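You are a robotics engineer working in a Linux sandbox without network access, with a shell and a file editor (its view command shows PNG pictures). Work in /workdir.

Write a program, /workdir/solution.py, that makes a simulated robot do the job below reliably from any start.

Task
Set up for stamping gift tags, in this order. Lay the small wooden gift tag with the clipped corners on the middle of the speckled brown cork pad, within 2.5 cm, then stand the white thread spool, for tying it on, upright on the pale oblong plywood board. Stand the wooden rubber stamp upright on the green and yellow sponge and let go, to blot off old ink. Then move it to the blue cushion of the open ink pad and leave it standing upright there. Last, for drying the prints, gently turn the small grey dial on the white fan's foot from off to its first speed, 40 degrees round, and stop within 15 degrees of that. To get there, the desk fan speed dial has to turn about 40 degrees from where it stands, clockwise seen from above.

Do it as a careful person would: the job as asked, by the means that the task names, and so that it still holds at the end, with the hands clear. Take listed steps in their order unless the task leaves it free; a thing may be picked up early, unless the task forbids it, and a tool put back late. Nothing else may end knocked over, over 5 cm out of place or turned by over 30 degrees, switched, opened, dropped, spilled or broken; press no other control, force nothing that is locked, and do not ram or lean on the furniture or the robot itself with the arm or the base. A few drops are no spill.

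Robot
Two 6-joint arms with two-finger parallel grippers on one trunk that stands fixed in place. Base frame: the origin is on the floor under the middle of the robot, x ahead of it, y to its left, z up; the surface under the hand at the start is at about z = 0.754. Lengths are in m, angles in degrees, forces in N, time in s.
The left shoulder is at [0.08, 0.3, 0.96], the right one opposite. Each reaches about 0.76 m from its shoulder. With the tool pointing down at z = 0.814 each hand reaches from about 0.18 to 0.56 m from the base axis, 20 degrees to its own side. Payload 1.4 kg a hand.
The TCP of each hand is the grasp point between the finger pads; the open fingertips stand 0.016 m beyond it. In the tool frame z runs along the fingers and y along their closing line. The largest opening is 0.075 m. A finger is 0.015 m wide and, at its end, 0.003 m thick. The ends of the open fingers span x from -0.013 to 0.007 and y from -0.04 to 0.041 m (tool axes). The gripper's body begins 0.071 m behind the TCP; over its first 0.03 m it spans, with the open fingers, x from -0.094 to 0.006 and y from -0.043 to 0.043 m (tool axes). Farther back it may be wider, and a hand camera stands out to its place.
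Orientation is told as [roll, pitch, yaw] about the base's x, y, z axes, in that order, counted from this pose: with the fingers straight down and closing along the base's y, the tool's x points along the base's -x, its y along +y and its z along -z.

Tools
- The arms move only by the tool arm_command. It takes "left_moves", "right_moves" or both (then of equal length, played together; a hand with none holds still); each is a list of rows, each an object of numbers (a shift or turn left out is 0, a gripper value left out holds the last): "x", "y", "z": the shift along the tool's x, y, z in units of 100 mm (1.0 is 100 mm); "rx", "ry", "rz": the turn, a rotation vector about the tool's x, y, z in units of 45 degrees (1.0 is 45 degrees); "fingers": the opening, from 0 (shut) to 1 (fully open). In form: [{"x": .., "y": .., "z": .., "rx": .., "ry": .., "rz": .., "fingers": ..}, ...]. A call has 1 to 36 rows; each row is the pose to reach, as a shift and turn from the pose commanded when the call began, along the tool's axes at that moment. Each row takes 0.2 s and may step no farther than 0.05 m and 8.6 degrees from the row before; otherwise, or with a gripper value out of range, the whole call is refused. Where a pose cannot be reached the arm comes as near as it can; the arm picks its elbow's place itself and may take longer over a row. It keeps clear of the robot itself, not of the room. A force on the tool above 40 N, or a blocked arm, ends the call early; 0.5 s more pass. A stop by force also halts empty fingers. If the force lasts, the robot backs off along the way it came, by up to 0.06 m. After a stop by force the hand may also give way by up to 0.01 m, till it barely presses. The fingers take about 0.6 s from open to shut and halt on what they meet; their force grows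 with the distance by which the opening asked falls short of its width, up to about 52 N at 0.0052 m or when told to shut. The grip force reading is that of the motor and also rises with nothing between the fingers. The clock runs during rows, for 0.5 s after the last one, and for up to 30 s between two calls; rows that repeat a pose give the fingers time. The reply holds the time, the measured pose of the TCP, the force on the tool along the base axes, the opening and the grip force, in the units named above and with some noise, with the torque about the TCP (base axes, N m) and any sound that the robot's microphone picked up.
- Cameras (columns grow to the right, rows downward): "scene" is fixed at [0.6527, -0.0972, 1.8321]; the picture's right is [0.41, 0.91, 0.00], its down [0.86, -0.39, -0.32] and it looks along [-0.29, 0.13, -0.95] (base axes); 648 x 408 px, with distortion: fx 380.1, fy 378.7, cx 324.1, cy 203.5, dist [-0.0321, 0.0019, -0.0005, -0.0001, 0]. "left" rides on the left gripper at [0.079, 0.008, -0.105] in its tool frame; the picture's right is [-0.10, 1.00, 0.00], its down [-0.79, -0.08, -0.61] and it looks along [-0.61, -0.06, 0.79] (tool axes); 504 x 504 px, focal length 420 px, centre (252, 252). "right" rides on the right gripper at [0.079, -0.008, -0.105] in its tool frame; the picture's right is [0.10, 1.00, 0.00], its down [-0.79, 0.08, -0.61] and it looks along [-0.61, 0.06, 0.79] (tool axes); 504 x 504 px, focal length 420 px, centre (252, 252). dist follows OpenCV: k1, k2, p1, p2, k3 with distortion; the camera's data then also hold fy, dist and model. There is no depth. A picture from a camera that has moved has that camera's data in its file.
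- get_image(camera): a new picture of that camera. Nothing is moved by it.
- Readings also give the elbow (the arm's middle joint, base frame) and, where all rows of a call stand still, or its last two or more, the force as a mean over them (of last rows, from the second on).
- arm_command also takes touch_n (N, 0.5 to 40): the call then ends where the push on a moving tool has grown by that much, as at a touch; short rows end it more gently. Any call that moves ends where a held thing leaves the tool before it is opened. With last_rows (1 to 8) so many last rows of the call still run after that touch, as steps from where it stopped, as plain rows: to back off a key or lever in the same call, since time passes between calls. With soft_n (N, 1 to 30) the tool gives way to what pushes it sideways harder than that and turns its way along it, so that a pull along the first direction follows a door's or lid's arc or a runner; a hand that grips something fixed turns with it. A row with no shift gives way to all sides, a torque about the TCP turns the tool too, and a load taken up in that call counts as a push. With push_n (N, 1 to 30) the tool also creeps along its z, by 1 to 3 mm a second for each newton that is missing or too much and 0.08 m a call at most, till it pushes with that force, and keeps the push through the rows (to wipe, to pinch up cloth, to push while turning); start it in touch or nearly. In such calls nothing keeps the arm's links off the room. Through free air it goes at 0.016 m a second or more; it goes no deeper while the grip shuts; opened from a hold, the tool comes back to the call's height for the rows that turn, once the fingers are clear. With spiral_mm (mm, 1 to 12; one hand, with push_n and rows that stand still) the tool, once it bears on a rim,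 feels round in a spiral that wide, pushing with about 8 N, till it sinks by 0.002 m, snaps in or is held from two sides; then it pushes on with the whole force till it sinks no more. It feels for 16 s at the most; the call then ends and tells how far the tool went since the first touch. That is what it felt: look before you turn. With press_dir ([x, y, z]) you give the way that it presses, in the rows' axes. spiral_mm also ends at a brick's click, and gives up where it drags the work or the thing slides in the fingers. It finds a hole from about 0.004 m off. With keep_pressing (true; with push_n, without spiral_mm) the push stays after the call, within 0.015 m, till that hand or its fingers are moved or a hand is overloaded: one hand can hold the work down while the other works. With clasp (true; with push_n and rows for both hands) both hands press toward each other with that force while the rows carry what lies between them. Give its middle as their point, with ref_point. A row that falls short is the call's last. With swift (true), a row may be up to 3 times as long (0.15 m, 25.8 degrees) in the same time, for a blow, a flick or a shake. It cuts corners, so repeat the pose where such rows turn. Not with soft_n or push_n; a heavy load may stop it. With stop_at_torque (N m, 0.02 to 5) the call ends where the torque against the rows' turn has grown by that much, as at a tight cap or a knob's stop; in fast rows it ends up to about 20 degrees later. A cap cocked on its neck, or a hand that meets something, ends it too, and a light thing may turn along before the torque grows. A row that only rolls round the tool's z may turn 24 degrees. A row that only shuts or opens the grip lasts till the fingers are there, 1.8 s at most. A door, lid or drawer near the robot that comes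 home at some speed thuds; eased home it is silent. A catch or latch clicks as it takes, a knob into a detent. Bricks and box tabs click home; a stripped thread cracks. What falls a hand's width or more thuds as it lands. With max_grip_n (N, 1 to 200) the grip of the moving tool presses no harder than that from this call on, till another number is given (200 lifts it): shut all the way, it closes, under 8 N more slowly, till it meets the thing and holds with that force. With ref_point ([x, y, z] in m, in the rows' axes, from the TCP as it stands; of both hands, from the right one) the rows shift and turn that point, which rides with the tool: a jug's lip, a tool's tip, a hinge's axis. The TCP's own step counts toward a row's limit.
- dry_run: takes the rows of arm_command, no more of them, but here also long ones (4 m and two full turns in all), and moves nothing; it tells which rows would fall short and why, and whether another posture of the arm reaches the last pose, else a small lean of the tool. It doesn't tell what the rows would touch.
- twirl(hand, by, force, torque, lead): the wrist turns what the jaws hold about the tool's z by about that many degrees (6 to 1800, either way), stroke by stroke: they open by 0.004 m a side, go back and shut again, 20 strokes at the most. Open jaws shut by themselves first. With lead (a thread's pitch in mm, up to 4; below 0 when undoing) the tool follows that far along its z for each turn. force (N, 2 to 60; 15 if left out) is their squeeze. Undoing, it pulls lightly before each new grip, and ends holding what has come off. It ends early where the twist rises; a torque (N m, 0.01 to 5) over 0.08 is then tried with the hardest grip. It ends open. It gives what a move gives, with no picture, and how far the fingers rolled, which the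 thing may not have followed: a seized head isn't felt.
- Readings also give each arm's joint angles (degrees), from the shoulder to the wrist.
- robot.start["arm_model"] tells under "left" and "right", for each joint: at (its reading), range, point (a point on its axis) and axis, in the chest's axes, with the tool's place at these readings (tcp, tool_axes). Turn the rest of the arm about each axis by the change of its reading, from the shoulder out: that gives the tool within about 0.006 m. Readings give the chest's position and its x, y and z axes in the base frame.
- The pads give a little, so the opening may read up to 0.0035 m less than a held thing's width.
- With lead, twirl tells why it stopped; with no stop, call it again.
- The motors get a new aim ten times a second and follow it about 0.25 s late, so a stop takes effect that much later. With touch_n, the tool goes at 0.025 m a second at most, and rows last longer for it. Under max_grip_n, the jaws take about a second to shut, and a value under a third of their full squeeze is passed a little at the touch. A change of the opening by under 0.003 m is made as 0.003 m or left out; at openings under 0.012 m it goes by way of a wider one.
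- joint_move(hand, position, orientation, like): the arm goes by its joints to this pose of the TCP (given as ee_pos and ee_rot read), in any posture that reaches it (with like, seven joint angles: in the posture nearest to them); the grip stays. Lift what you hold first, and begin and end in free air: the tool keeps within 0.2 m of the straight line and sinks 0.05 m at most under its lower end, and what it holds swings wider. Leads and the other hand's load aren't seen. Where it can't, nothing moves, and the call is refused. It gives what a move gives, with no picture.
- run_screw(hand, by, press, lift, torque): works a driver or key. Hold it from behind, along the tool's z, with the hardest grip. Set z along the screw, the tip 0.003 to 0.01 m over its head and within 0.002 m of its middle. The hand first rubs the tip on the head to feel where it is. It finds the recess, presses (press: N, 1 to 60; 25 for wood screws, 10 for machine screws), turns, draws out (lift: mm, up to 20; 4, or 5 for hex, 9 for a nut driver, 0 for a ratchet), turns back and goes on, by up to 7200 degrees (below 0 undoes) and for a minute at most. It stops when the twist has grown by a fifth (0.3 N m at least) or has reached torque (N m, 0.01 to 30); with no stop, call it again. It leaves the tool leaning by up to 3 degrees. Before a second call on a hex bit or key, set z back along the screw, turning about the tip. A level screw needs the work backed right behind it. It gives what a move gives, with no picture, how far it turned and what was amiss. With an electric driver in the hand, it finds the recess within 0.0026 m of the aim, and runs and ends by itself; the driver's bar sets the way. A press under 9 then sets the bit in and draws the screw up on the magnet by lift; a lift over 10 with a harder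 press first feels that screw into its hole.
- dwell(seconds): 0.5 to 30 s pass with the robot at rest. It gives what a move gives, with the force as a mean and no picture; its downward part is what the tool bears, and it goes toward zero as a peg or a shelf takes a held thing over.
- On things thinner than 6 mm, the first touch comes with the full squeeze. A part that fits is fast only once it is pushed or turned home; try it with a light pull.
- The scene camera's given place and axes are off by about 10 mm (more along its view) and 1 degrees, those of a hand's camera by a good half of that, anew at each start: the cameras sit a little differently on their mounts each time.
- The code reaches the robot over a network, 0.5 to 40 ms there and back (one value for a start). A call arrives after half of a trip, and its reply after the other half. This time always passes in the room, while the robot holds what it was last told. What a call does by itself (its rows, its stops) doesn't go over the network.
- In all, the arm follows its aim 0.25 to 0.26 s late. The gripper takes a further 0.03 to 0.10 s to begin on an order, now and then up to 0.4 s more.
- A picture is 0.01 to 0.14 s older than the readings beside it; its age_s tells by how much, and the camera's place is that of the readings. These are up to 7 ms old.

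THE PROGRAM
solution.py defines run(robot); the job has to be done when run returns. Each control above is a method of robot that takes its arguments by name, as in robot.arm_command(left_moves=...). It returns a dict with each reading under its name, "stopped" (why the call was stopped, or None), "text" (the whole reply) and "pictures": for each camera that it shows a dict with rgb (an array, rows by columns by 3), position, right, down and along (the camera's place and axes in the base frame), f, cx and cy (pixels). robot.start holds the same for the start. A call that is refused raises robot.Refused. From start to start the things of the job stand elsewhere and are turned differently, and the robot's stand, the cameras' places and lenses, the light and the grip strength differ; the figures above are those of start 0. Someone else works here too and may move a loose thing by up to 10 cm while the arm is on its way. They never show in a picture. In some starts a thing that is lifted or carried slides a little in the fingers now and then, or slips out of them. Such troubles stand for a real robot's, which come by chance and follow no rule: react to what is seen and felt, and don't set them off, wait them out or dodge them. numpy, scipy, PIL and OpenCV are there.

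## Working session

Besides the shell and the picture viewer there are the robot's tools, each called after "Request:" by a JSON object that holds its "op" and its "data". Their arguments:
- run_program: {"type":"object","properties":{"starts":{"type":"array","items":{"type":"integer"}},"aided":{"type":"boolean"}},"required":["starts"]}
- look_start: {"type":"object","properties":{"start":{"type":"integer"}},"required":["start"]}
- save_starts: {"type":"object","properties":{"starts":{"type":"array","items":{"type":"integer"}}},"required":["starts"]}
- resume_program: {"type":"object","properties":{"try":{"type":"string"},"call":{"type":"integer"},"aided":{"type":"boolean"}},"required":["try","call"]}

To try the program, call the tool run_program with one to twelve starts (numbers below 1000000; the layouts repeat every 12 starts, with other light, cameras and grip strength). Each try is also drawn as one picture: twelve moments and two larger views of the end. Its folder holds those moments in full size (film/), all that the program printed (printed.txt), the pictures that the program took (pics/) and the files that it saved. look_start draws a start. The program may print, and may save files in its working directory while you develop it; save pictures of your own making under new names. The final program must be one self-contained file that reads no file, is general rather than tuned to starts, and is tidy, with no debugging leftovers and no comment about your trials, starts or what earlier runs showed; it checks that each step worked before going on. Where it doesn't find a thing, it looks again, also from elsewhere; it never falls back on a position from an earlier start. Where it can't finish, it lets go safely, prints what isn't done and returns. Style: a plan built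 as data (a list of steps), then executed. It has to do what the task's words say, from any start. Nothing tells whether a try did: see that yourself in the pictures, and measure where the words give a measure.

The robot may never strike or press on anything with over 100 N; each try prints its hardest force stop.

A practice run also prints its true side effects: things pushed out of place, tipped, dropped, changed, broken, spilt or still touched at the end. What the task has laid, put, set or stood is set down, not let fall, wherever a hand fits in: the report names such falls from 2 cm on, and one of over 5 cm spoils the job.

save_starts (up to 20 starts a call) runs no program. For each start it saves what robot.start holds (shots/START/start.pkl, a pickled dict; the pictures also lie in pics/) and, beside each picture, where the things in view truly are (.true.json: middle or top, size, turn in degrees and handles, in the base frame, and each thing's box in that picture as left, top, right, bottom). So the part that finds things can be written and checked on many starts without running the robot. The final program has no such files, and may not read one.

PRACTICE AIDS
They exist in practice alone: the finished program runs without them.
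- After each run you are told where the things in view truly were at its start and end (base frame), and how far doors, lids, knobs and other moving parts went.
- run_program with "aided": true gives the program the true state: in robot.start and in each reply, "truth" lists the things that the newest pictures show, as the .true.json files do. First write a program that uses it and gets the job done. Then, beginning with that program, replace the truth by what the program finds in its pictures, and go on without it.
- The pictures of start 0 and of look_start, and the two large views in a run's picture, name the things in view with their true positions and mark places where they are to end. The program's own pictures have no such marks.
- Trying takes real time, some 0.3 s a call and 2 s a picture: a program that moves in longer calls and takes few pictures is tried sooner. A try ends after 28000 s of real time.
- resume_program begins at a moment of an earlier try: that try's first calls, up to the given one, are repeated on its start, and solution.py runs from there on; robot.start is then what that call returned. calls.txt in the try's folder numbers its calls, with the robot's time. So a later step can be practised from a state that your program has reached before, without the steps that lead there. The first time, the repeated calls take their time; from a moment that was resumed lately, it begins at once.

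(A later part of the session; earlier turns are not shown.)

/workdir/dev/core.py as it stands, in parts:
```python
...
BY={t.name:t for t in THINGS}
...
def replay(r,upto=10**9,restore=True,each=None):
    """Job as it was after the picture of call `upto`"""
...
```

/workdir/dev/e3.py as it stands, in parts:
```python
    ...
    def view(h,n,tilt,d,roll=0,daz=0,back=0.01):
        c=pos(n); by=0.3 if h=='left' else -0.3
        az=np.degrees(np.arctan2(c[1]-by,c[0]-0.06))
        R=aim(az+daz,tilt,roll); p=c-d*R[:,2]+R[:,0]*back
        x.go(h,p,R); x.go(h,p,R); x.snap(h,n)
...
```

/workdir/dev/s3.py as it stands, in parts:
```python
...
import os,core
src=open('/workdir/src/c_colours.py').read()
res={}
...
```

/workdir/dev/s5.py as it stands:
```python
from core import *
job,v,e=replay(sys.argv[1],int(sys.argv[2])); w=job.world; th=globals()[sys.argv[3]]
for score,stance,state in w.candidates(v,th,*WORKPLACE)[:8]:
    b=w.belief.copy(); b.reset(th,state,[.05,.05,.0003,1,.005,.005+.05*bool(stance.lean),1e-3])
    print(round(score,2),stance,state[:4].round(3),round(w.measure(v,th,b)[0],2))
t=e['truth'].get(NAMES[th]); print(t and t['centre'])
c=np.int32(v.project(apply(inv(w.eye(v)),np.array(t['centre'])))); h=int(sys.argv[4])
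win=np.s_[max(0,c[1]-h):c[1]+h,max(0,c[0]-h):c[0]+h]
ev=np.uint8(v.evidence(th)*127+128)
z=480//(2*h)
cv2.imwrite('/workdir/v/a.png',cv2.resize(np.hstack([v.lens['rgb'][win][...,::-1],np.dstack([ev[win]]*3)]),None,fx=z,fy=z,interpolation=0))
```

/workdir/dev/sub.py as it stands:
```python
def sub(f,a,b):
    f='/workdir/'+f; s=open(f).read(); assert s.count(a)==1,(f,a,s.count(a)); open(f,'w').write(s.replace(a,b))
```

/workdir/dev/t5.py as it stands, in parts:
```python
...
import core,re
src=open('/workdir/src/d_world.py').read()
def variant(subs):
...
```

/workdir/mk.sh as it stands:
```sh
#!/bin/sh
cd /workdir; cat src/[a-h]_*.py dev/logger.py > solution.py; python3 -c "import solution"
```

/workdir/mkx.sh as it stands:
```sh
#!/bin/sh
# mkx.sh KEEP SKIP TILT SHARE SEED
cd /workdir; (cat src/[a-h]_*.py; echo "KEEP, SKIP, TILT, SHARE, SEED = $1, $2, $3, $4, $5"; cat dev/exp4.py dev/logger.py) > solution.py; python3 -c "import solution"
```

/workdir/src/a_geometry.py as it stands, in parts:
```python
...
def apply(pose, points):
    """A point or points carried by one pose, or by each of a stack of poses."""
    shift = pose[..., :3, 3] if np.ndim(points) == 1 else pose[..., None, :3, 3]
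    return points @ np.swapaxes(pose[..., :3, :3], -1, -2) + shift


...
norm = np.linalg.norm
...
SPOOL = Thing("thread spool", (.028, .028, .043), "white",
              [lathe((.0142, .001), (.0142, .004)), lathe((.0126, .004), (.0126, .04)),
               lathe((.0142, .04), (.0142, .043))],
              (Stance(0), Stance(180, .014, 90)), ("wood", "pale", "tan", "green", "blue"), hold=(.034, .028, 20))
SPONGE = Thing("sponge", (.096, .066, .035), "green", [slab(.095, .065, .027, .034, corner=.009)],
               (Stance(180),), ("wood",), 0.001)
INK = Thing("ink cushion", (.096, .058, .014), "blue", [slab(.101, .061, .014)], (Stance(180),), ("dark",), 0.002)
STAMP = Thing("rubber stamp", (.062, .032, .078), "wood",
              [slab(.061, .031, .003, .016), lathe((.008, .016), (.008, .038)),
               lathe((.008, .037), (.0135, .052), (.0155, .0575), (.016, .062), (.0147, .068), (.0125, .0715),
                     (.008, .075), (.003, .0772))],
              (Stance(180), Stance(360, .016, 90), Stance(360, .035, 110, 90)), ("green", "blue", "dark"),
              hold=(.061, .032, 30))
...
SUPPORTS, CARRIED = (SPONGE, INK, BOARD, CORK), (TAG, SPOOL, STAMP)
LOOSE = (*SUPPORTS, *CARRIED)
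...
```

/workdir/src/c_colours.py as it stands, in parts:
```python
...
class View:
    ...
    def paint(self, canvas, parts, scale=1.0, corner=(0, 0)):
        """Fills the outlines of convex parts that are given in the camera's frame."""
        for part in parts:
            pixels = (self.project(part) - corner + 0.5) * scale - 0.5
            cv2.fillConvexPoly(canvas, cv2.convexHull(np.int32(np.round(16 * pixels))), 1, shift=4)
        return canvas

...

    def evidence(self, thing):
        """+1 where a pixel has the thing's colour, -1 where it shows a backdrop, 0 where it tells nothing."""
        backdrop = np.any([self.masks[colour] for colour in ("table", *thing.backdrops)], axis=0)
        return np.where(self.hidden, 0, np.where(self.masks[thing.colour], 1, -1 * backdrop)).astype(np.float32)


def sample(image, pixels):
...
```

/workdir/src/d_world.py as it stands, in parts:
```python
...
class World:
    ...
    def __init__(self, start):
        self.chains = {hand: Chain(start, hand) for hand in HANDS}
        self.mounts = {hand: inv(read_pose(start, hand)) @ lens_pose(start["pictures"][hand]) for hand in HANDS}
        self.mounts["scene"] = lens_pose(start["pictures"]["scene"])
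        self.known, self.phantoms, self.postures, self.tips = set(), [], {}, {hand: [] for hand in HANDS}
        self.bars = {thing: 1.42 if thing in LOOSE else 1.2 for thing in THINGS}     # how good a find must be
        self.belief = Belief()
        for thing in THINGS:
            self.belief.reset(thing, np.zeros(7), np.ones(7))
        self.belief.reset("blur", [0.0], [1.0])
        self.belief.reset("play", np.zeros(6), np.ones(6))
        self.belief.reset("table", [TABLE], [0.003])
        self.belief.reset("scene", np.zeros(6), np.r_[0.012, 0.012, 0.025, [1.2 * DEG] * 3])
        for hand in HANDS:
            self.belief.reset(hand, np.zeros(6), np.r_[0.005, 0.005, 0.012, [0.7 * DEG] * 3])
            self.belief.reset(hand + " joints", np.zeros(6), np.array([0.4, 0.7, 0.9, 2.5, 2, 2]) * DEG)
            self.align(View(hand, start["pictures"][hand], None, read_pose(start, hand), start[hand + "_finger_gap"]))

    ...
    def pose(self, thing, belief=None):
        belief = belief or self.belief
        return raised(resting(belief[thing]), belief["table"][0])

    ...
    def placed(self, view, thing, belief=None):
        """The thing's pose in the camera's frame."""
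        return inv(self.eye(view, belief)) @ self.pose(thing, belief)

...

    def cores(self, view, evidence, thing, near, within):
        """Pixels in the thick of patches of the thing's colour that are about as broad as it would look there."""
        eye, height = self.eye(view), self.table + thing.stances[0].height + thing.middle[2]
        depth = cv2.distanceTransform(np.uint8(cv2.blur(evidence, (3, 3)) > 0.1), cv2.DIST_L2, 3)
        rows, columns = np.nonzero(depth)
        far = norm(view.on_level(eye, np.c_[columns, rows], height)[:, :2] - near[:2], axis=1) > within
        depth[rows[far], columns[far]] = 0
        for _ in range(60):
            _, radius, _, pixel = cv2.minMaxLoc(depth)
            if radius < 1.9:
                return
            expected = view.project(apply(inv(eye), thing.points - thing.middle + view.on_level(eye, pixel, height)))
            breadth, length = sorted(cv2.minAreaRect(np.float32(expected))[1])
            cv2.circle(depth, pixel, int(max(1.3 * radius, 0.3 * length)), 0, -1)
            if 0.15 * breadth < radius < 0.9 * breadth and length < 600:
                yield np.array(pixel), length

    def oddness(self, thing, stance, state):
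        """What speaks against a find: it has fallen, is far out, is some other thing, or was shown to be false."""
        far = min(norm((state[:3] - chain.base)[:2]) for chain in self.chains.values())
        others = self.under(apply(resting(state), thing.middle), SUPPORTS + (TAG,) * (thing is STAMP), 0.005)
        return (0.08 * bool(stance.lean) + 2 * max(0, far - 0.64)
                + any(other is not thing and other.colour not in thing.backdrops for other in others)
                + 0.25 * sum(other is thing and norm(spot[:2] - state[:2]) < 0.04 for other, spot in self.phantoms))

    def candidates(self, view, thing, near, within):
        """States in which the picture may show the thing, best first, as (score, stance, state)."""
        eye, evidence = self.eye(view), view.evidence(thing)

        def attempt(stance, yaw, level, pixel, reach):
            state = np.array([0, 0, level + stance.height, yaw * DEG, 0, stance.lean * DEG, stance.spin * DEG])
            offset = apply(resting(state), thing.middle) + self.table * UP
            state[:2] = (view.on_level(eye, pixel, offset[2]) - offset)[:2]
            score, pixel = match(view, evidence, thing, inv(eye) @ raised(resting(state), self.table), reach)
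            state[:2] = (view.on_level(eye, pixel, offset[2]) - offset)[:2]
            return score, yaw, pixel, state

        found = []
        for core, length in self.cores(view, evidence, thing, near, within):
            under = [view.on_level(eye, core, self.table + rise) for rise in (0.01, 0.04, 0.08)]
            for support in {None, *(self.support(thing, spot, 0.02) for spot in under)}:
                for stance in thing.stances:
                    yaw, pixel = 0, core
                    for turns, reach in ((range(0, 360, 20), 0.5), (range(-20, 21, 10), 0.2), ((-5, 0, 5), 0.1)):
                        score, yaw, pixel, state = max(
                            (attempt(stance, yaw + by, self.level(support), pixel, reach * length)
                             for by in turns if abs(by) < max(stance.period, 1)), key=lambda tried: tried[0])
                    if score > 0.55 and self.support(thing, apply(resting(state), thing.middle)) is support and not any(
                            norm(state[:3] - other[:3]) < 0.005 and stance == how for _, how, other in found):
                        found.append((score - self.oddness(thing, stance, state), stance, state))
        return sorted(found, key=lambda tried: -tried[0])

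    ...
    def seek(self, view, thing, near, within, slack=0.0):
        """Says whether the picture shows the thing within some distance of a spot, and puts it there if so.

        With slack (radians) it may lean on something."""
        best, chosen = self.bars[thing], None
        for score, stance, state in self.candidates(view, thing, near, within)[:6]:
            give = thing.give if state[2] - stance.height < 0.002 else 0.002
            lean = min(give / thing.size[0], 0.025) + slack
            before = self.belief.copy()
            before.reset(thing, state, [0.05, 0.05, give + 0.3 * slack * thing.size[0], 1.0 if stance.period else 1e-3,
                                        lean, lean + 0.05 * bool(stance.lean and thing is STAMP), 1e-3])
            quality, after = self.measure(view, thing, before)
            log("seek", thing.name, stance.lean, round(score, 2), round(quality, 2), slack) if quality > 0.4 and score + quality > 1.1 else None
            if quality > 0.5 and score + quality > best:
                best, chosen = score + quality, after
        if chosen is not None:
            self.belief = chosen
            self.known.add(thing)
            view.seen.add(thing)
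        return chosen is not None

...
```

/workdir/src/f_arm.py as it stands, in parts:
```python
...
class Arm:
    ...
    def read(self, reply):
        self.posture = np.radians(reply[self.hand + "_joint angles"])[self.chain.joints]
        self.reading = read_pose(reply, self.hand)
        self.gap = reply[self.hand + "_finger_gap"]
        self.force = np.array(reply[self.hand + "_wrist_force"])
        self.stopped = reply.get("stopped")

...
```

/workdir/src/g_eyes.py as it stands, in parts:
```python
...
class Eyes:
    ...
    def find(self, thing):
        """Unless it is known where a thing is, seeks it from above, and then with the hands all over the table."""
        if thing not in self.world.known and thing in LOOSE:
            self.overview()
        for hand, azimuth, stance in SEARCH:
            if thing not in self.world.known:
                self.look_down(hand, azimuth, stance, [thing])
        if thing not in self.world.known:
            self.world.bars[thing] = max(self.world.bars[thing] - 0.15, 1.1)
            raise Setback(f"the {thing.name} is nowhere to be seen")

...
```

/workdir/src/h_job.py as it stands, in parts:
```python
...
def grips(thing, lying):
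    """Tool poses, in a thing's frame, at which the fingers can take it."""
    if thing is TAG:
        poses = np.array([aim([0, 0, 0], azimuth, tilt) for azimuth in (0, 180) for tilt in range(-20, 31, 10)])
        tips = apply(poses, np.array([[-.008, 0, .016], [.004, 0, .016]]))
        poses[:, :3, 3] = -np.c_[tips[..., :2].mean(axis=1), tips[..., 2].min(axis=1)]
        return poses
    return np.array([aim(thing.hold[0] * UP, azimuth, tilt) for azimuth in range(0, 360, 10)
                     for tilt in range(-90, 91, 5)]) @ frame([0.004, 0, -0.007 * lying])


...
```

```bash
cd /workdir/dev; grep -n "evidence(" ../src/*.py; python3 - <<'E'
from sub import sub
sub('src/c_colours.py','''
    def evidence(self, thing):
        """+1 where a pixel has the thing's colour, -1 where it shows a backdrop, 0 where it tells nothing."""
        backdrop = np.any([self.masks[colour] for colour in ("table", *thing.backdrops)], axis=0)
        return np.where(self.hidden, 0, np.where(self.masks[thing.colour], 1, -1 * backdrop)).astype(np.float32)
''','')
sub('src/d_world.py','''    def cores(self''','''    def evidence(self, view, thing):
        """+1 where a pixel has the thing's colour, -1 where it shows a backdrop, 0 where it tells nothing."""
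        covered = np.zeros_like(view.hidden)
        for load in self.known & {SPOOL, STAMP} if thing in SUPPORTS else ():
            if self.placed(view, load)[2, 3] > 0.08:
                view.paint(covered, [apply(self.placed(view, load), part) for part in load.parts])
        backdrop = np.any([view.masks[colour] for colour in ("table", *thing.backdrops)], axis=0)
        backdrop &= (cv2.dilate(covered, np.ones((9, 9))) & view.masks["wood"]) == 0
        return np.where(view.hidden, 0, np.where(view.masks[thing.colour], 1, -1 * backdrop)).astype(np.float32)

    def cores(self''')
import re
f='/workdir/src/d_world.py'; s=open(f).read(); s=s.replace('view.evidence(thing)','self.evidence(view, thing)'); open(f,'w').write(s)
sub('src/d_world.py','''        covered = np.zeros_like(view.hidden)
        for load in self.known & {SPOOL, STAMP} if thing in SUPPORTS else ():
            if self.placed(view, load)[2, 3] > 0.08:
                view.paint(covered, [apply(self.placed(view, load), part) for part in load.parts])
        backdrop = np.any([view.masks[colour] for colour in ("table", *thing.backdrops)], axis=0)
        backdrop &= (cv2.dilate(covered, np.ones((9, 9))) & view.masks["wood"]) == 0
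''','''        backdrop = np.any([view.masks[colour] for colour in ("table", *thing.backdrops)], axis=0)
        if thing in (SPONGE, INK) and STAMP in self.known and self.placed(view, STAMP)[2, 3] > 0.08:
            stamp = view.paint(np.zeros_like(view.hidden), [apply(self.placed(view, STAMP), part) for part in STAMP.parts])
            backdrop &= cv2.dilate(stamp, np.ones((5, 5))) == 0
''')
sub('src/d_world.py','''lean, lean + 0.05 * bool(stance.lean and thing is STAMP), 1e-3])''','''lean, lean, 1e-3])''')
sub('src/d_world.py','''        return (0.08 * bool(stance.lean) + 2 * max(0, far - 0.64)
                + any(other is not thing and other.colour not in thing.backdrops for other in others)
''','''        moved = thing not in self.known or norm((state[:3] - self.pose(thing)[:3, 3])[:2]) > 0.02
        return (0.08 * bool(stance.lean) + 2 * max(0, far - 0.64) + 0.2 * moved
                + any(other is not thing and other.colour not in thing.backdrops for other in others)
''')
sub('src/d_world.py','''"""What speaks against a find: it has fallen, is far out, is some other thing, or was shown to be false."""''','''"""What speaks against a find: it has fallen, is far out or in a new place, is another thing, or proved false."""''')
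sub('src/d_world.py','1.42 if thing in LOOSE else 1.2','1.22 if thing in LOOSE else 1.0')
sub('src/g_eyes.py','- 0.15, 1.1)','- 0.15, 0.9)')
sub('src/d_world.py','score + quality > 1.1 else','score + quality > 0.9 else')
sub('src/h_job.py','''                     for tilt in range(-90, 91, 5)]) @''','''                     for tilt in range(-120, 121, 5)]) @''')
E
sed -i 's/v.evidence(th)/w.evidence(v,th)/' s5.py s2.py
cat > r1.py <<'E'
from core import *
import core
def show(kind,*a):
    if kind=='seek': print('   ',*a)
core.log=show; core.__dict__['log']=show
lo=int(sys.argv[2])
def each(job,v,e):
    if e['n']>=lo: print(e['n'],e['camera'],'seen',[t.name for t in v.seen],'missed',[n+('' if BY[n] in job.world.known else '-gone') for n in e['wanted'] if BY[n] not in v.seen])
replay(sys.argv[1],int(sys.argv[3]),each=each)
E
python3 r1.py 026_start31 52 73 | tail -12; python3 r1.py 026_start33 52 60 | tail -12;  python3 r1.py 026_start34 55 70 | tail -12
```

```text
../src/c_colours.py:76:    def evidence(self, thing):
../src/d_world.py:185:        eye, evidence = self.eye(view), view.evidence(thing)
../src/d_world.py:212:        evidence = view.evidence(thing)
../src/d_world.py:242:        score, pixel = match(view, view.evidence(thing), thing, self.placed(view, thing), reach * view.focal[0])
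../src/d_world.py:292:        return view.evidence(thing)[inside > 0].sum() < -0.2 * whole
    rubber stamp 0.0 0.74 0.89 0.0
    rubber stamp 0.0 0.62 0.43 0.0
    rubber stamp 0.0 0.45 0.72 0.0
    rubber stamp 0.0 0.44 0.74 0.0
    rubber stamp 0.0 0.73 0.68 0
52 right seen ['rubber stamp'] missed []
56 right seen [] missed ['sponge']
58 right seen ['sponge'] missed []
60 right seen ['sponge'] missed []
71 right seen ['rubber stamp', 'sponge'] missed []
    rubber stamp 0.0 0.96 0.82 0
73 scene seen ['rubber stamp', 'thread spool', 'cork pad', 'ink cushion', 'plywood board', 'gift tag', 'sponge'] missed []
    rubber stamp 0.0 0.5 0.56 0.0
    rubber stamp 0.0 0.5 0.69 0.0
    fan's foot 0.0 0.62 0.84 0.0
    fan's foot 0.0 0.57 0.84 0.0
    fan's foot 0.0 0.54 0.84 0.0
    sponge 0.0 0.74 1.0 0
52 left seen ['rubber stamp', 'sponge'] missed []
    sponge 0.0 0.74 1.0 0.0
55 scene seen ['rubber stamp', "fan's foot", 'thread spool', 'cork pad', 'ink cushion', 'plywood board', 'gift tag', 'sponge'] missed []
57 left seen ["fan's foot"] missed ['sponge-gone']
    sponge 0.0 0.73 1.0 0.0
59 left seen ['rubber stamp', 'sponge'] missed []
    rubber stamp 110 0.5 0.52 0.0
    fan's foot 0.0 0.46 0.85 0.0
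    rubber stamp 0.0 0.72 0.54 0.0
    rubber stamp 90 0.7 0.96 0.0
    rubber stamp 110 0.56 0.67 0.0
    rubber stamp 0.0 0.56 0.64 0.0
    rubber stamp 110 0.54 0.57 0.0
    rubber stamp 90 0.77 0.71 0
55 right seen ['thread spool'] missed ['sponge']
57 right seen ['thread spool'] missed ['sponge']
68 right seen ['rubber stamp', 'sponge'] missed []
70 scene seen ['rubber stamp', 'thread spool', 'cork pad', 'ink cushion', 'plywood board', 'gift tag', 'sponge'] missed []
```

```bash
cd /workdir; sh mkx.sh "[0]" 0 0 "(0.55,1.0)" 0
```

```text
(no output)
```

Request:
{"op": "run_program", "data": {"starts": [35,36,37,38,39], "aided": true}}

```text
start 35: the program ran to its end; ended at 122 s after 78 calls; force stops 0; side effects: none; picture: runs/027_start35/film.png
truly, at the start (base frame, m): plywood gift tag middle [0.409, 0.138, 0.762], turned -90.0 degrees; cork pad middle [0.432, 0.291, 0.769], turned -173.0 degrees; thread spool middle [0.335, 0.27, 0.781], turned -138.0 degrees; plywood base board middle [0.564, 0.273, 0.764], turned 92.0 degrees; rubber stamp middle [0.349, -0.172, 0.799], turned 108.0 degrees; sponge middle [0.309, -0.043, 0.776]; ink top [0.576, 0.105, 0.774], turned 92.0 degrees; desk fan speed dial middle [0.665, -0.18, 0.807], turned to 0.0 degrees (shut 0.0, open 120.0); ice-cream stick middle [0.519, 0.455, 0.806], turned -65.0 degrees; rough wood block middle [0.512, 0.478, 0.782], turned -77.0 degrees; hot glue gun middle [0.515, -0.054, 0.81], turned 142.0 degrees; ink pad middle [0.54, 0.104, 0.768], turned 92.0 degrees; desk fan vanes middle [0.693, -0.18, 1.025], turned to 0.0 degrees (shut 0.0, open 180.0); desk fan middle [0.735, -0.18, 0.959], turned -90.0 degrees; marker pen middle [0.745, 0.29, 0.769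], turned -104.0 degrees; art brush middle [0.68, -0.56, 0.865], turned -80.0 degrees
truly, at the end (base frame, m): plywood gift tag middle [0.434, 0.297, 0.78], turned -13.0 degrees; cork pad middle [0.433, 0.297, 0.769], turned -172.0 degrees; thread spool middle [0.333, 0.272, 0.781], turned -139.0 degrees; plywood base board middle [0.564, 0.273, 0.764], turned 92.0 degrees; rubber stamp middle [0.349, -0.172, 0.799], turned 108.0 degrees; sponge middle [0.309, -0.043, 0.776]; ink top [0.576, 0.105, 0.774], turned 92.0 degrees; desk fan speed dial middle [0.665, -0.18, 0.807], turned to 0.0 degrees (shut 0.0, open 120.0); ice-cream stick middle [0.519, 0.455, 0.806], turned -65.0 degrees; rough wood block middle [0.512, 0.478, 0.782], turned -77.0 degrees; art brush middle [0.68, -0.56, 0.865], turned -80.0 degrees
truly, parts that move: desk fan speed dial turns from 0 (shut) to 120 (open) degrees: 0 at the start, 0 to 0 on the way, 0 at the end; desk fan vanes turns from 0 (shut) to 180 (open) degrees: 0 at the start, 0 to 0 on the way, 0 at the end; glue gun switch slides from 0 (shut) to 8 (open) mm: 0 at the start, 0 to 0 on the way, 0 at the end; glue gun trigger slides from 0 (shut) to 12 (open) mm: -0 at the start, -0 to -0 on the way, -0 at the end
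DROP gift tag [0.355 0.219 0.843]
Setback: the gift tag left the fingers.
Done: put the gift tag on the cork pad.

start 36: the program ran to its end; ended at 170 s after 89 calls; force stops 0; side effects: none; picture: runs/027_start36/film.png
truly, at the start (base frame, m): plywood gift tag middle [0.442, 0.158, 0.762], turned -90.0 degrees; cork pad middle [0.407, 0.273, 0.769], turned -99.0 degrees; thread spool middle [0.267, 0.217, 0.781], turned -157.0 degrees; plywood base board middle [0.637, 0.373, 0.764], turned 75.0 degrees; rubber stamp middle [0.269, -0.205, 0.799], turned -136.0 degrees; sponge middle [0.279, -0.114, 0.776]; ink top [0.705, 0.174, 0.774], turned 117.0 degrees; desk fan speed dial middle [0.665, -0.18, 0.807], turned to 0.0 degrees (shut 0.0, open 120.0); ice-cream stick middle [0.519, 0.455, 0.806], turned -65.0 degrees; rough wood block middle [0.512, 0.478, 0.782], turned -77.0 degrees; hot glue gun middle [0.515, -0.054, 0.81], turned 142.0 degrees; ink pad middle [0.673, 0.158, 0.768], turned 117.0 degrees; desk fan vanes middle [0.693, -0.18, 1.025], turned to 0.0 degrees (shut 0.0, open 180.0); desk fan middle [0.735, -0.18, 0.959], turned -90.0 degrees; marker pen middle [0.745, 0.29, 0.769], turned -104.0 degrees; art brush middle [0.68, -0.56, 0.865], turned -80.0 degrees
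truly, at the end (base frame, m): plywood gift tag middle [0.406, 0.272, 0.78], turned -88.0 degrees; cork pad middle [0.403, 0.274, 0.769], turned -99.0 degrees; thread spool middle [0.267, 0.217, 0.781], turned -157.0 degrees; plywood base board middle [0.637, 0.373, 0.764], turned 75.0 degrees; rubber stamp middle [0.269, -0.205, 0.799], turned -136.0 degrees; sponge middle [0.279, -0.114, 0.776]; ink top [0.705, 0.174, 0.774], turned 117.0 degrees; desk fan speed dial middle [0.665, -0.18, 0.807], turned to 0.0 degrees (shut 0.0, open 120.0); ice-cream stick middle [0.519, 0.455, 0.806], turned -65.0 degrees; rough wood block middle [0.512, 0.478, 0.782], turned -77.0 degrees; art brush middle [0.68, -0.56, 0.865], turned -80.0 degrees
truly, parts that move: desk fan speed dial turns from 0 (shut) to 120 (open) degrees: 0 at the start, 0 to 0 on the way, 0 at the end; desk fan vanes turns from 0 (shut) to 180 (open) degrees: 0 at the start, 0 to 0 on the way, 0 at the end; glue gun trigger slides from 0 (shut) to 12 (open) mm: -0 at the start, -0 to -0 on the way, -0 at the end; glue gun switch slides from 0 (shut) to 8 (open) mm: 0 at the start, 0 to 0 on the way, 0 at the end
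DROP gift tag [0.446 0.256 0.843]
Setback: the gift tag left the fingers.
Setback: no hand can take the gift tag to the cork pad.
Done: put the gift tag on the cork pad.

start 37: the program ran to its end; ended at 129 s after 87 calls; force stops 0; side effects: none; picture: runs/027_start37/film.png
truly, at the start (base frame, m): plywood gift tag middle [0.417, 0.131, 0.762], turned -90.0 degrees; cork pad middle [0.436, 0.242, 0.769], turned 4.0 degrees; thread spool middle [0.216, 0.165, 0.781], turned 107.0 degrees; plywood base board middle [0.638, 0.303, 0.764], turned 102.0 degrees; rubber stamp middle [0.4, -0.272, 0.799], turned -131.0 degrees; sponge middle [0.318, -0.083, 0.776]; ink top [0.64, 0.158, 0.774], turned 163.0 degrees; desk fan speed dial middle [0.665, -0.18, 0.807], turned to 0.0 degrees (shut 0.0, open 120.0); ice-cream stick middle [0.519, 0.455, 0.806], turned -65.0 degrees; rough wood block middle [0.512, 0.478, 0.782], turned -77.0 degrees; hot glue gun middle [0.515, -0.054, 0.81], turned 142.0 degrees; ink pad middle [0.63, 0.123, 0.768], turned 163.0 degrees; desk fan vanes middle [0.693, -0.18, 1.025], turned to 0.0 degrees (shut 0.0, open 180.0); desk fan middle [0.735, -0.18, 0.959], turned -90.0 degrees; marker pen middle [0.745, 0.29, 0.769], turned -104.0 degrees; art brush middle [0.68, -0.56, 0.865], turned -80.0 degrees
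truly, at the end (base frame, m): plywood gift tag middle [0.438, 0.246, 0.78], turned 4.0 degrees; cork pad middle [0.435, 0.246, 0.769], turned 4.0 degrees; thread spool middle [0.216, 0.165, 0.781], turned 107.0 degrees; plywood base board middle [0.638, 0.303, 0.764], turned 102.0 degrees; rubber stamp middle [0.4, -0.272, 0.799], turned -131.0 degrees; sponge middle [0.318, -0.083, 0.776]; ink top [0.64, 0.158, 0.774], turned 163.0 degrees; desk fan speed dial middle [0.665, -0.18, 0.807], turned to 0.0 degrees (shut 0.0, open 120.0); rough wood block middle [0.512, 0.478, 0.782], turned -77.0 degrees; ice-cream stick middle [0.519, 0.455, 0.806], turned -65.0 degrees; art brush middle [0.68, -0.56, 0.865], turned -80.0 degrees
truly, parts that move: desk fan speed dial turns from 0 (shut) to 120 (open) degrees: 0 at the start, 0 to 0 on the way, 0 at the end; desk fan vanes turns from 0 (shut) to 180 (open) degrees: 0 at the start, 0 to 0 on the way, 0 at the end; glue gun trigger slides from 0 (shut) to 12 (open) mm: -0 at the start, -0 to -0 on the way, -0 at the end; glue gun switch slides from 0 (shut) to 8 (open) mm: 0 at the start, 0 to 0 on the way, 0 at the end
DROP gift tag [0.436 0.215 0.821]
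Setback: the gift tag left the fingers.
Done: put the gift tag on the cork pad.

start 38: the program ran to its end; ended at 186 s after 105 calls; force stops 0; side effects: none; picture: runs/027_start38/film.png
truly, at the start (base frame, m): plywood gift tag middle [0.454, 0.093, 0.762], turned -90.0 degrees; cork pad middle [0.413, 0.2, 0.769], turned 67.0 degrees; thread spool middle [0.264, 0.178, 0.781], turned 34.0 degrees; plywood base board middle [0.584, 0.312, 0.764], turned -16.0 degrees; rubber stamp middle [0.409, -0.193, 0.799], turned 100.0 degrees; sponge middle [0.276, 0.05, 0.776]; ink top [0.625, 0.116, 0.774], turned -3.0 degrees; desk fan speed dial middle [0.665, -0.18, 0.807], turned to 0.0 degrees (shut 0.0, open 120.0); rough wood block middle [0.512, 0.478, 0.782], turned -77.0 degrees; hot glue gun middle [0.515, -0.054, 0.81], turned 142.0 degrees; ink pad middle [0.627, 0.152, 0.768], turned -3.0 degrees; desk fan vanes middle [0.693, -0.18, 1.025], turned to 0.0 degrees (shut 0.0, open 180.0); desk fan middle [0.735, -0.18, 0.959], turned -90.0 degrees; marker pen middle [0.745, 0.29, 0.769], turned -104.0 degrees; art brush middle [0.68, -0.56, 0.865], turned -80.0 degrees
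truly, at the end (base frame, m): plywood gift tag middle [0.413, 0.198, 0.78], turned -114.0 degrees; cork pad middle [0.414, 0.205, 0.769], turned 69.0 degrees; thread spool middle [0.264, 0.178, 0.781], turned 34.0 degrees; plywood base board middle [0.584, 0.312, 0.764], turned -16.0 degrees; rubber stamp middle [0.409, -0.193, 0.799], turned 100.0 degrees; sponge middle [0.276, 0.05, 0.776]; ink top [0.625, 0.116, 0.774], turned -3.0 degrees; desk fan speed dial middle [0.665, -0.18, 0.807], turned to 0.0 degrees (shut 0.0, open 120.0); rough wood block middle [0.512, 0.478, 0.782], turned -77.0 degrees; ice-cream stick middle [0.519, 0.455, 0.806], turned -65.0 degrees; art brush middle [0.68, -0.56, 0.865], turned -80.0 degrees
truly, parts that move: desk fan speed dial turns from 0 (shut) to 120 (open) degrees: 0 at the start, 0 to 0 on the way, 0 at the end; desk fan vanes turns from 0 (shut) to 180 (open) degrees: 0 at the start, 0 to 0 on the way, 0 at the end; glue gun trigger slides from 0 (shut) to 12 (open) mm: -0 at the start, -0 to -0 on the way, -0 at the end; glue gun switch slides from 0 (shut) to 8 (open) mm: 0 at the start, 0 to 0 on the way, 0 at the end
DROP gift tag [0.482 0.146 0.862]
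Setback: the gift tag left the fingers.
Setback: the gift tag left the fingers.
Setback: the gift tag now calls for another grip.
Done: put the gift tag on the cork pad.

start 39: the program ran to its end; ended at 145 s after 86 calls; force stops 0; side effects: none; picture: runs/027_start39/film.png
truly, at the start (base frame, m): plywood gift tag middle [0.411, 0.097, 0.762], turned -90.0 degrees; cork pad middle [0.45, 0.293, 0.769], turned 51.0 degrees; thread spool middle [0.355, 0.298, 0.781], turned -55.0 degrees; plywood base board middle [0.636, 0.356, 0.764], turned 86.0 degrees; rubber stamp middle [0.338, -0.234, 0.799], turned -175.0 degrees; sponge middle [0.236, -0.067, 0.776]; ink top [0.55, 0.124, 0.774], turned -91.0 degrees; desk fan speed dial middle [0.665, -0.18, 0.807], turned to 0.0 degrees (shut 0.0, open 120.0); ice-cream stick middle [0.519, 0.455, 0.806], turned -65.0 degrees; rough wood block middle [0.512, 0.478, 0.782], turned -77.0 degrees; ink pad middle [0.586, 0.123, 0.768], turned -91.0 degrees; hot glue gun middle [0.515, -0.054, 0.81], turned 142.0 degrees; desk fan vanes middle [0.693, -0.18, 1.025], turned to 0.0 degrees (shut 0.0, open 180.0); desk fan middle [0.735, -0.18, 0.959], turned -90.0 degrees; marker pen middle [0.745, 0.29, 0.769], turned -104.0 degrees; art brush middle [0.68, -0.56, 0.865], turned -80.0 degrees
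truly, at the end (base frame, m): plywood gift tag middle [0.453, 0.3, 0.78], turned 51.0 degrees; cork pad middle [0.448, 0.296, 0.769], turned 50.0 degrees; thread spool middle [0.355, 0.298, 0.781], turned -55.0 degrees; plywood base board middle [0.636, 0.356, 0.764], turned 86.0 degrees; rubber stamp middle [0.338, -0.234, 0.799], turned -175.0 degrees; sponge middle [0.236, -0.067, 0.776]; ink top [0.55, 0.124, 0.774], turned -91.0 degrees; desk fan speed dial middle [0.665, -0.18, 0.807], turned to 0.0 degrees (shut 0.0, open 120.0); drawing pin middle [0.516, 0.49, 0.81], turned -70.0 degrees; ice-cream stick middle [0.519, 0.455, 0.806], turned -65.0 degrees; rough wood block middle [0.512, 0.478, 0.782], turned -77.0 degrees; art brush middle [0.68, -0.56, 0.865], turned -80.0 degrees
truly, parts that move: desk fan speed dial turns from 0 (shut) to 120 (open) degrees: 0 at the start, 0 to 0 on the way, 0 at the end; desk fan vanes turns from 0 (shut) to 180 (open) degrees: 0 at the start, 0 to 0 on the way, 0 at the end; glue gun trigger slides from 0 (shut) to 12 (open) mm: -0 at the start, -0 to -0 on the way, -0 at the end; glue gun switch slides from 0 (shut) to 8 (open) mm: 0 at the start, 0 to 0 on the way, 0 at the end
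DROP gift tag [0.444 0.223 0.817]
Setback: the gift tag left the fingers.
Setback: no hand can take the gift tag to the cork pad.
Done: put the gift tag on the cork pad.
```

```bash
cd /workdir; for s in 35 36 37 38 39; do echo == $s; sed -n '/DROP/,$p' runs/027_start$s/trace.txt | cut -c1-170 | grep -v -e touch -e 'seek .* 0\.[0-6][0-9]* [0-9.]*$' | head -42; done
```

```text
== 35
DROP gift tag [0.355 0.219 0.843]
Setback: the gift tag left the fingers.
[45 12s] seek gift tag 0.0 0.61 0.98 0.0
[45 12s] scene   sponge*:-9,1 cushion*:-9,3 board*:-10,4 pad*:-9,5 tag*:-10,1 spool*:-10,2 stamp*:-9,2
[45 12s] choose 0.91 left put (0.424,0.296,0.794 az-13 t-10)
[48 12s] left (0.414,0.301,0.864 az-10 t-0)  pad*:-9,5
[50 13s] left (0.369,0.208,0.839 az-46 t-9)  tag*:-9,1
[50 13s] holds put the gift tag on the cork pad [-0.0713 -0.0729  0.0005] 0.9999996238515381 0.09522305090261038
[50 13s] choose 0.92 left put (0.424,0.296,0.794 az-13 t-10)
[52 13s] left (0.362,0.212,0.811 az-42 t-10)  tag*:-9,1
[57 13s] take (0.362,0.215,0.776 az-41 t-10) err [-0.7 -0.4  1.6] 0.4deg f [-3.6  1.   4.8] gap 0.0748
[58 13s] shut (0.362,0.215,0.776 az-41 t-10) err [0.6 0.5 1.3] 0.6deg f [-3.5  1.3  4.5] gap 0.0592
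[60 13s] left (0.358,0.218,0.801 az-41 t-12)  pad*:-10,4 HELD true-pred [11. -3. -1.] tilt 1 yaw 0
[60 14s] glance 0.8 0.68
[62 14s] left (0.427,0.232,0.836 az-14 t-9)  pad*:-10,4 HELD true-pred [11. -5.  0.] tilt 2 yaw -1
[65 14s] left (0.423,0.295,0.829 az-13 t-11)  MISSED-pad HELD true-pred [11. -5. -1.] tilt 1 yaw -1
[72 14s] put (0.423,0.295,0.795 az-13 t-10) err [ 1.1 -0.2 -0. ] 0.1deg f [0.6 0.2 4.5] gap 0.0592
[76 15s] left (0.421,0.293,0.861 az-11 t-1)  pad*:-12,-1 tag*:-12,-1
[76 15s] holds put the gift tag on the cork pad [ 0.0015 -0.0004  0.0188] 0.9999847920352303 0.01376743011005667
Done: put the gift tag on the cork pad.
[78 15s] scene   sponge*:-10,1 cushion*:-12,3 board*:-13,4 pad*:-12,2 tag*:-12,1 spool*:-11,0 stamp*:-10,3
[78 15s] holds put the gift tag on the cork pad [ 0.001  -0.0013  0.0183] 0.9999950166358857 0.0132586920113507
== 36
DROP gift tag [0.446 0.256 0.843]
Setback: the gift tag left the fingers.
[43 9s] seek gift tag 0.0 0.6 0.86 0.0
[43 9s] scene   sponge*:2,4 cushion*:3,-1 board*:6,-3 pad*:5,0 tag*(lean1/25):5,-1 spool*:5,3 stamp*:2,3
[43 9s] choose 0.27 left put (0.413,0.275,0.794 az-100 t0)
[46 9s] left (0.411,0.271,0.839 az-104 t-1)  pad*:5,0
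[49 10s] left (0.442,0.249,0.858 az73 t-1)  pad:4,1 tag*(lean0/25):6,6
[49 10s] holds put the gift tag on the cork pad [-0.0102 -0.0386  0.0003] 0.999999895687377 0.04229820439968604
[49 10s] choose inf
[49 11s] halted inf
[52 11s] left (0.449,0.259,0.841 az-106 t0)  tag*(lean22/25):2,-3
Setback: no hand can take the gift tag to the cork pad.
[52 12s] choose 0.65 left put (0.410,0.264,0.794 az81 t30)
[55 12s] left (0.437,0.235,0.859 az62 t9)  pad*:4,2 tag*(lean23/25):3,-0
[55 12s] holds put the gift tag on the cork pad [-0.0173 -0.0363  0.0209] 0.9210305572777909 0.038018294313728065
[55 12s] choose 0.78 left put (0.410,0.271,0.796 az-99 t-20)
[58 13s] left (0.453,0.248,0.831 az-113 t-25)  pad:3,0 tag*(lean2/25):4,0
[61 13s] seek gift tag 0.0 0.88 1.0 0.2617993877991494
[61 13s] left (0.445,0.248,0.835 az-113 t-20)  tag*(lean23/25):4,0
[64 14s] left (0.451,0.249,0.826 az-113 t-25)  pad:4,1 tag*(lean23/25):4,1
[67 14s] take (0.451,0.249,0.793 az-112 t-26) err [2.  0.2 0.1] 0.8deg f [ 0.8 -0.5  4.5] gap 0.0749
[68 14s] shut (0.451,0.249,0.793 az-112 t-26) err [ 2.8 -0.3 -3. ] 1.1deg f [-0.6  0.1  3.1] gap 0.0592
[70 14s] left (0.446,0.252,0.808 az-112 t-28)  MISSED-pad HELD true-pred [-5. -0. -0.] tilt 26 yaw 0
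[70 15s] glance 0.8 0.72
[73 15s] left (0.468,0.296,0.856 az91 t-21)  pad*:6,0 HELD true-pred [-7. -3.  0.] tilt 1 yaw 0
[76 15s] left (0.411,0.276,0.828 az91 t-21)  MISSED-pad HELD true-pred [-5. -0.  1.] tilt 1 yaw 0
[83 15s] put (0.411,0.277,0.793 az91 t-21) err [2.1 0.3 4.3] 0.6deg f [0.6 0.2 5.4] gap 0.0592
[87 16s] left (0.412,0.289,0.862 az96 t-10)  pad*:8,0 tag*:7,0
[87 16s] holds put the gift tag on the cork pad [-0.0012 -0.003   0.0187] 0.9999853234464727 0.010992989621626044
Done: put the gift tag on the cork pad.
[89 16s] scene   sponge*:2,4 cushion*:2,-1 board*:5,-3 pad*:5,-0 tag*:5,0 spool*:5,3 stamp*:2,3
[89 16s] holds put the gift tag on the cork pad [-0.0013 -0.0029  0.0187] 0.9999873961191489 0.011062884502096137
== 37
DROP gift tag [0.436 0.215 0.821]
Setback: the gift tag left the fingers.
[52 8s] seek gift tag 0.0 0.67 0.75 0.0
[52 8s] scene   sponge*:-2,-1 cushion*:1,-8 board*:4,-9 pad*:4,-4 tag*:3,-6 spool*:2,-0 stamp*:-6,-2
[52 9s] choose 0.27 left put (0.438,0.238,0.792 az3 t0)
[55 9s] seek gift tag 0.0 0.95 0.99 0
[55 9s] left (0.434,0.213,0.858 az7 t0)  pad*:4,-4 tag*:3,-5
[55 9s] holds put the gift tag on the cork pad [-0.0046 -0.0232  0.0198] 0.9999933487423083 0.018589850903609012
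[55 9s] choose 0.21 left put (0.438,0.238,0.792 az3 t0)
[59 10s] left (0.433,0.214,0.826 az3 t-1)  tag*:3,-5
[66 10s] take (0.435,0.214,0.794 az3 t-0) err [ 1.6 -0.6  1.4] 0.3deg f [-0.5 -0.3  5.2] gap 0.0675
[67 10s] shut (0.435,0.214,0.794 az3 t-0) err [1.8 0.9 1.2] 0.4deg f [ 1.5 -0.6  4.4] gap 0.0593
[69 10s] left (0.430,0.216,0.813 az3 t-2)  MISSED-pad HELD true-pred [-3.  4.  0.] tilt 3 yaw 0
[69 10s] glance 0.88 0.68
[71 10s] left (0.441,0.179,0.833 az3 t1)  pad*:5,-1 HELD true-pred [-2.  4. -0.] tilt 2 yaw 1
[74 11s] left (0.440,0.237,0.828 az3 t0)  MISSED-pad HELD true-pred [-2.  2. -0.] tilt 2 yaw 1
[81 11s] put (0.440,0.237,0.793 az3 t0) err [ 0.8 -0.6  3. ] 0.3deg f [-0.7 -0.4  3.6] gap 0.0593
[85 11s] left (0.438,0.236,0.856 az1 t1)  pad*:4,-8 tag*:4,-7
[85 11s] holds put the gift tag on the cork pad [0.0025 0.0004 0.0188] 0.9999895877014784 0.007501376106169952
Done: put the gift tag on the cork pad.
[87 12s] scene   sponge*:-2,-1 cushion*:1,-8 board*:4,-10 pad*:4,-6 tag*:3,-6 spool*:3,-0 stamp*:-6,-1
[87 12s] holds put the gift tag on the cork pad [0.0021 0.0001 0.019 ] 0.9999980103825548 0.0071617152695170674
== 38
DROP gift tag [0.482 0.146 0.862]
Setback: the gift tag left the fingers.
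[44 14s] seek gift tag 0.0 0.64 1.0 0.0
[44 14s] scene   sponge*:-7,-3 cushion*:-6,-3 board*:-6,-1 pad*:-6,-1 tag*:-6,-2 spool*:-8,3 stamp*:-6,-3 foot
[44 14s] choose 0.28 left put (0.406,0.197,0.794 az66 t0)
[47 15s] left (0.407,0.200,0.837 az64 t-1)  pad*:-6,0
[49 15s] left (0.479,0.142,0.842 az-110 t-0)  tag*:-7,-2
[49 15s] holds put the gift tag on the cork pad [-0.0267 -0.0923  0.    ] 0.9999994835360854 0.09285486830602244
[49 15s] choose 0.29 left put (0.406,0.198,0.794 az66 t0)
[52 16s] left (0.481,0.139,0.809 az-107 t0)  tag*:-6,-1
[57 16s] take (0.482,0.141,0.776 az-107 t0) err [ 0.3 -0.3  1.7] 0.1deg f [-1.8  0.   3.6] gap 0.0746
[58 16s] shut (0.482,0.141,0.776 az-107 t0) err [-1.   0.1  1.2] 0.5deg f [-1.8  0.2  2.8] gap 0.059
[60 16s] left (0.476,0.143,0.794 az-107 t-2)  MISSED-pad HELD true-pred [ 6.  1. -0.] tilt 2 yaw 0
[60 16s] glance 1.0 0.6
[61] STOPPED stopped in row 18 (left hand): the held thing left the tool; the commanded pose is now the measured one
Setback: the gift tag left the fingers.
[65 17s] seek gift tag 0.0 0.69 0.89 0.0
[65 17s] scene   sponge*:-7,-2 cushion*:-6,-3 board*:-6,-1 pad*:-7,-0 tag*(lean0/16):-5,4 spool*:-8,4 stamp*:-6,-2
[65 18s] choose 7.4 left put (0.407,0.201,0.795 az66 t-10)
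[65 18s] halted 7.87 left put (0.390,0.061,0.777 az60 t-10)
[68 18s] left (0.412,0.213,0.836 az64 t-10)  pad*:-6,-0
[71 19s] left (0.444,0.175,0.840 az-38 t0)  tag*(lean4/16):-12,6
[71 19s] holds put the gift tag on the cork pad [-0.008  -0.0363  0.0199] 0.9979451746575284 0.056826186080807195
[71 19s] choose 0.21 left put (0.406,0.198,0.793 az66 t0)
[73 20s] seek gift tag 0.0 0.88 0.91 0.2617993877991494
[73 20s] left (0.438,0.178,0.830 az-38 t-3)  tag*(lean16/16):-4,1
Setback: the gift tag now calls for another grip.
[73 20s] choose 0.19 left put (0.409,0.204,0.793 az-114 t10)
[76 20s] left (0.411,0.210,0.838 az-116 t9)  pad*:-6,-1 tag(lean16/16):-5,1
[79 21s] left (0.441,0.175,0.858 az-38 t-0)  tag*(lean16/16):-5,1
[79 21s] holds put the gift tag on the cork pad [-0.0089 -0.0436  0.018 ] 0.9603735601607299 0.061557322972509376
[79 21s] choose 0.16 left put (0.409,0.204,0.793 az-114 t10)
[81 21s] left (0.446,0.174,0.830 az-36 t-7)  tag*(lean16/16):-5,2
[84 21s] take (0.444,0.175,0.794 az-35 t-7) err [-0.8  0.  -4.5] 0.3deg f [-0.4 -0.4  0.6] gap 0.0748
[85 21s] shut (0.444,0.175,0.794 az-35 t-7) err [-1.2 -0.3 -5. ] 0.4deg f [ 1.  -1.   0.2] gap 0.0593
[87 21s] left (0.439,0.177,0.815 az-35 t-8)  MISSED-pad HELD true-pred [ 6. -3. -1.] tilt 17 yaw 0
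[87 22s] glance 1.0 0.64
[89 22s] left (0.491,0.164,0.855 az-113 t10)  MISSED-pad HELD true-pred [ 5.  0. -0.] tilt 2 yaw 0
[92 22s] left (0.408,0.203,0.823 az-114 t10)  MISSED-pad HELD true-pred [ 5. -2.  2.] tilt 1 yaw 0
[99 23s] put (0.409,0.203,0.788 az-114 t10) err [ 0.6 -0.7  5.6] 0.3deg f [ 0.7  0.  10. ] gap 0.0593
[103 23s] left (0.415,0.210,0.855 az-116 t10)  sponge:-6,-2 pad*:-5,-5 tag*:-5,-2
[103 23s] holds put the gift tag on the cork pad [-0.0046 -0.0012  0.0189] 0.999948263717614 0.010551855156226864
== 39
DROP gift tag [0.444 0.223 0.817]
Setback: the gift tag left the fingers.
[45 10s] seek gift tag 0.0 0.7 0.95 0.0
[45 10s] scene   sponge*:3,2 cushion*:4,3 board*:8,5 pad*:6,5 tag*(lean0/21):7,6 spool*:5,4 stamp*:4,2
[45 10s] choose inf
[45 11s] halted inf
[48 11s] seek gift tag 0.0 0.74 1.0 0
[48 11s] left (0.445,0.224,0.838 az-71 t0)  tag*:9,-0
[51 12s] seek gift tag 0.0 0.72 1.0 0
[51 12s] left (0.398,0.204,0.839 az-106 t0)  tag*:5,1
Setback: no hand can take the gift tag to the cork pad.
[51 12s] choose 0.36 left put (0.452,0.292,0.792 az50 t20)
[54 13s] left (0.444,0.280,0.834 az49 t20)  pad*:8,6
[57 13s] left (0.348,0.206,0.835 az-7 t20)  tag*:7,1
[57 13s] holds put the gift tag on the cork pad [-0.126   0.0029  0.0006] 0.9999997856600805 0.13431155275729206
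[57 13s] choose 0.36 left put (0.453,0.293,0.791 az50 t20)
[60 14s] left (0.366,0.205,0.808 az-5 t20)  tag*:7,1
[66 14s] take (0.369,0.205,0.774 az-4 t20) err [-2.4  1.2  0.6] 0.7deg f [-2.4  0.9  8.2] gap 0.0748
[67 14s] shut (0.369,0.205,0.774 az-4 t20) err [ 0.9 -0.6 -0.1] 0.5deg f [-3.3  0.8  7. ] gap 0.0592
[69 14s] left (0.362,0.207,0.796 az-4 t18)  MISSED-pad HELD true-pred [-5. -2.  2.] tilt 2 yaw 0
[69 14s] glance 1.0 0.64
[72 14s] left (0.474,0.274,0.827 az51 t20)  pad*:8,6 HELD true-pred [-5. -2.  1.] tilt 1 yaw 1
[75 15s] left (0.452,0.294,0.824 az51 t20)  pad*:8,6 HELD true-pred [-5. -1.  1.] tilt 0 yaw 0
[80 15s] put (0.454,0.294,0.791 az51 t20) err [ 1.9 -0.7  2.7] 0.3deg f [-2.2  0.5  3.4] gap 0.0592
[84 15s] left (0.441,0.279,0.852 az50 t20)  board:9,4 pad*:10,4 tag*:9,3
[84 15s] holds put the gift tag on the cork pad [ 0.0045 -0.0012  0.0188] 0.9999896141197034 0.009514021378982739
Done: put the gift tag on the cork pad.
[86 16s] scene   sponge*:4,2 cushion*:5,3 board*:9,4 pad*:9,5 tag*:7,3 spool*:6,3 stamp*:4,2
[86 16s] holds put the gift tag on the cork pad [ 0.0036 -0.0013  0.0192] 0.9999936149503383 0.008591684964714505
```

```bash
cd /workdir; sh mk.sh; cp -r src dev/src_bak_028
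```

```text
(no output)
```

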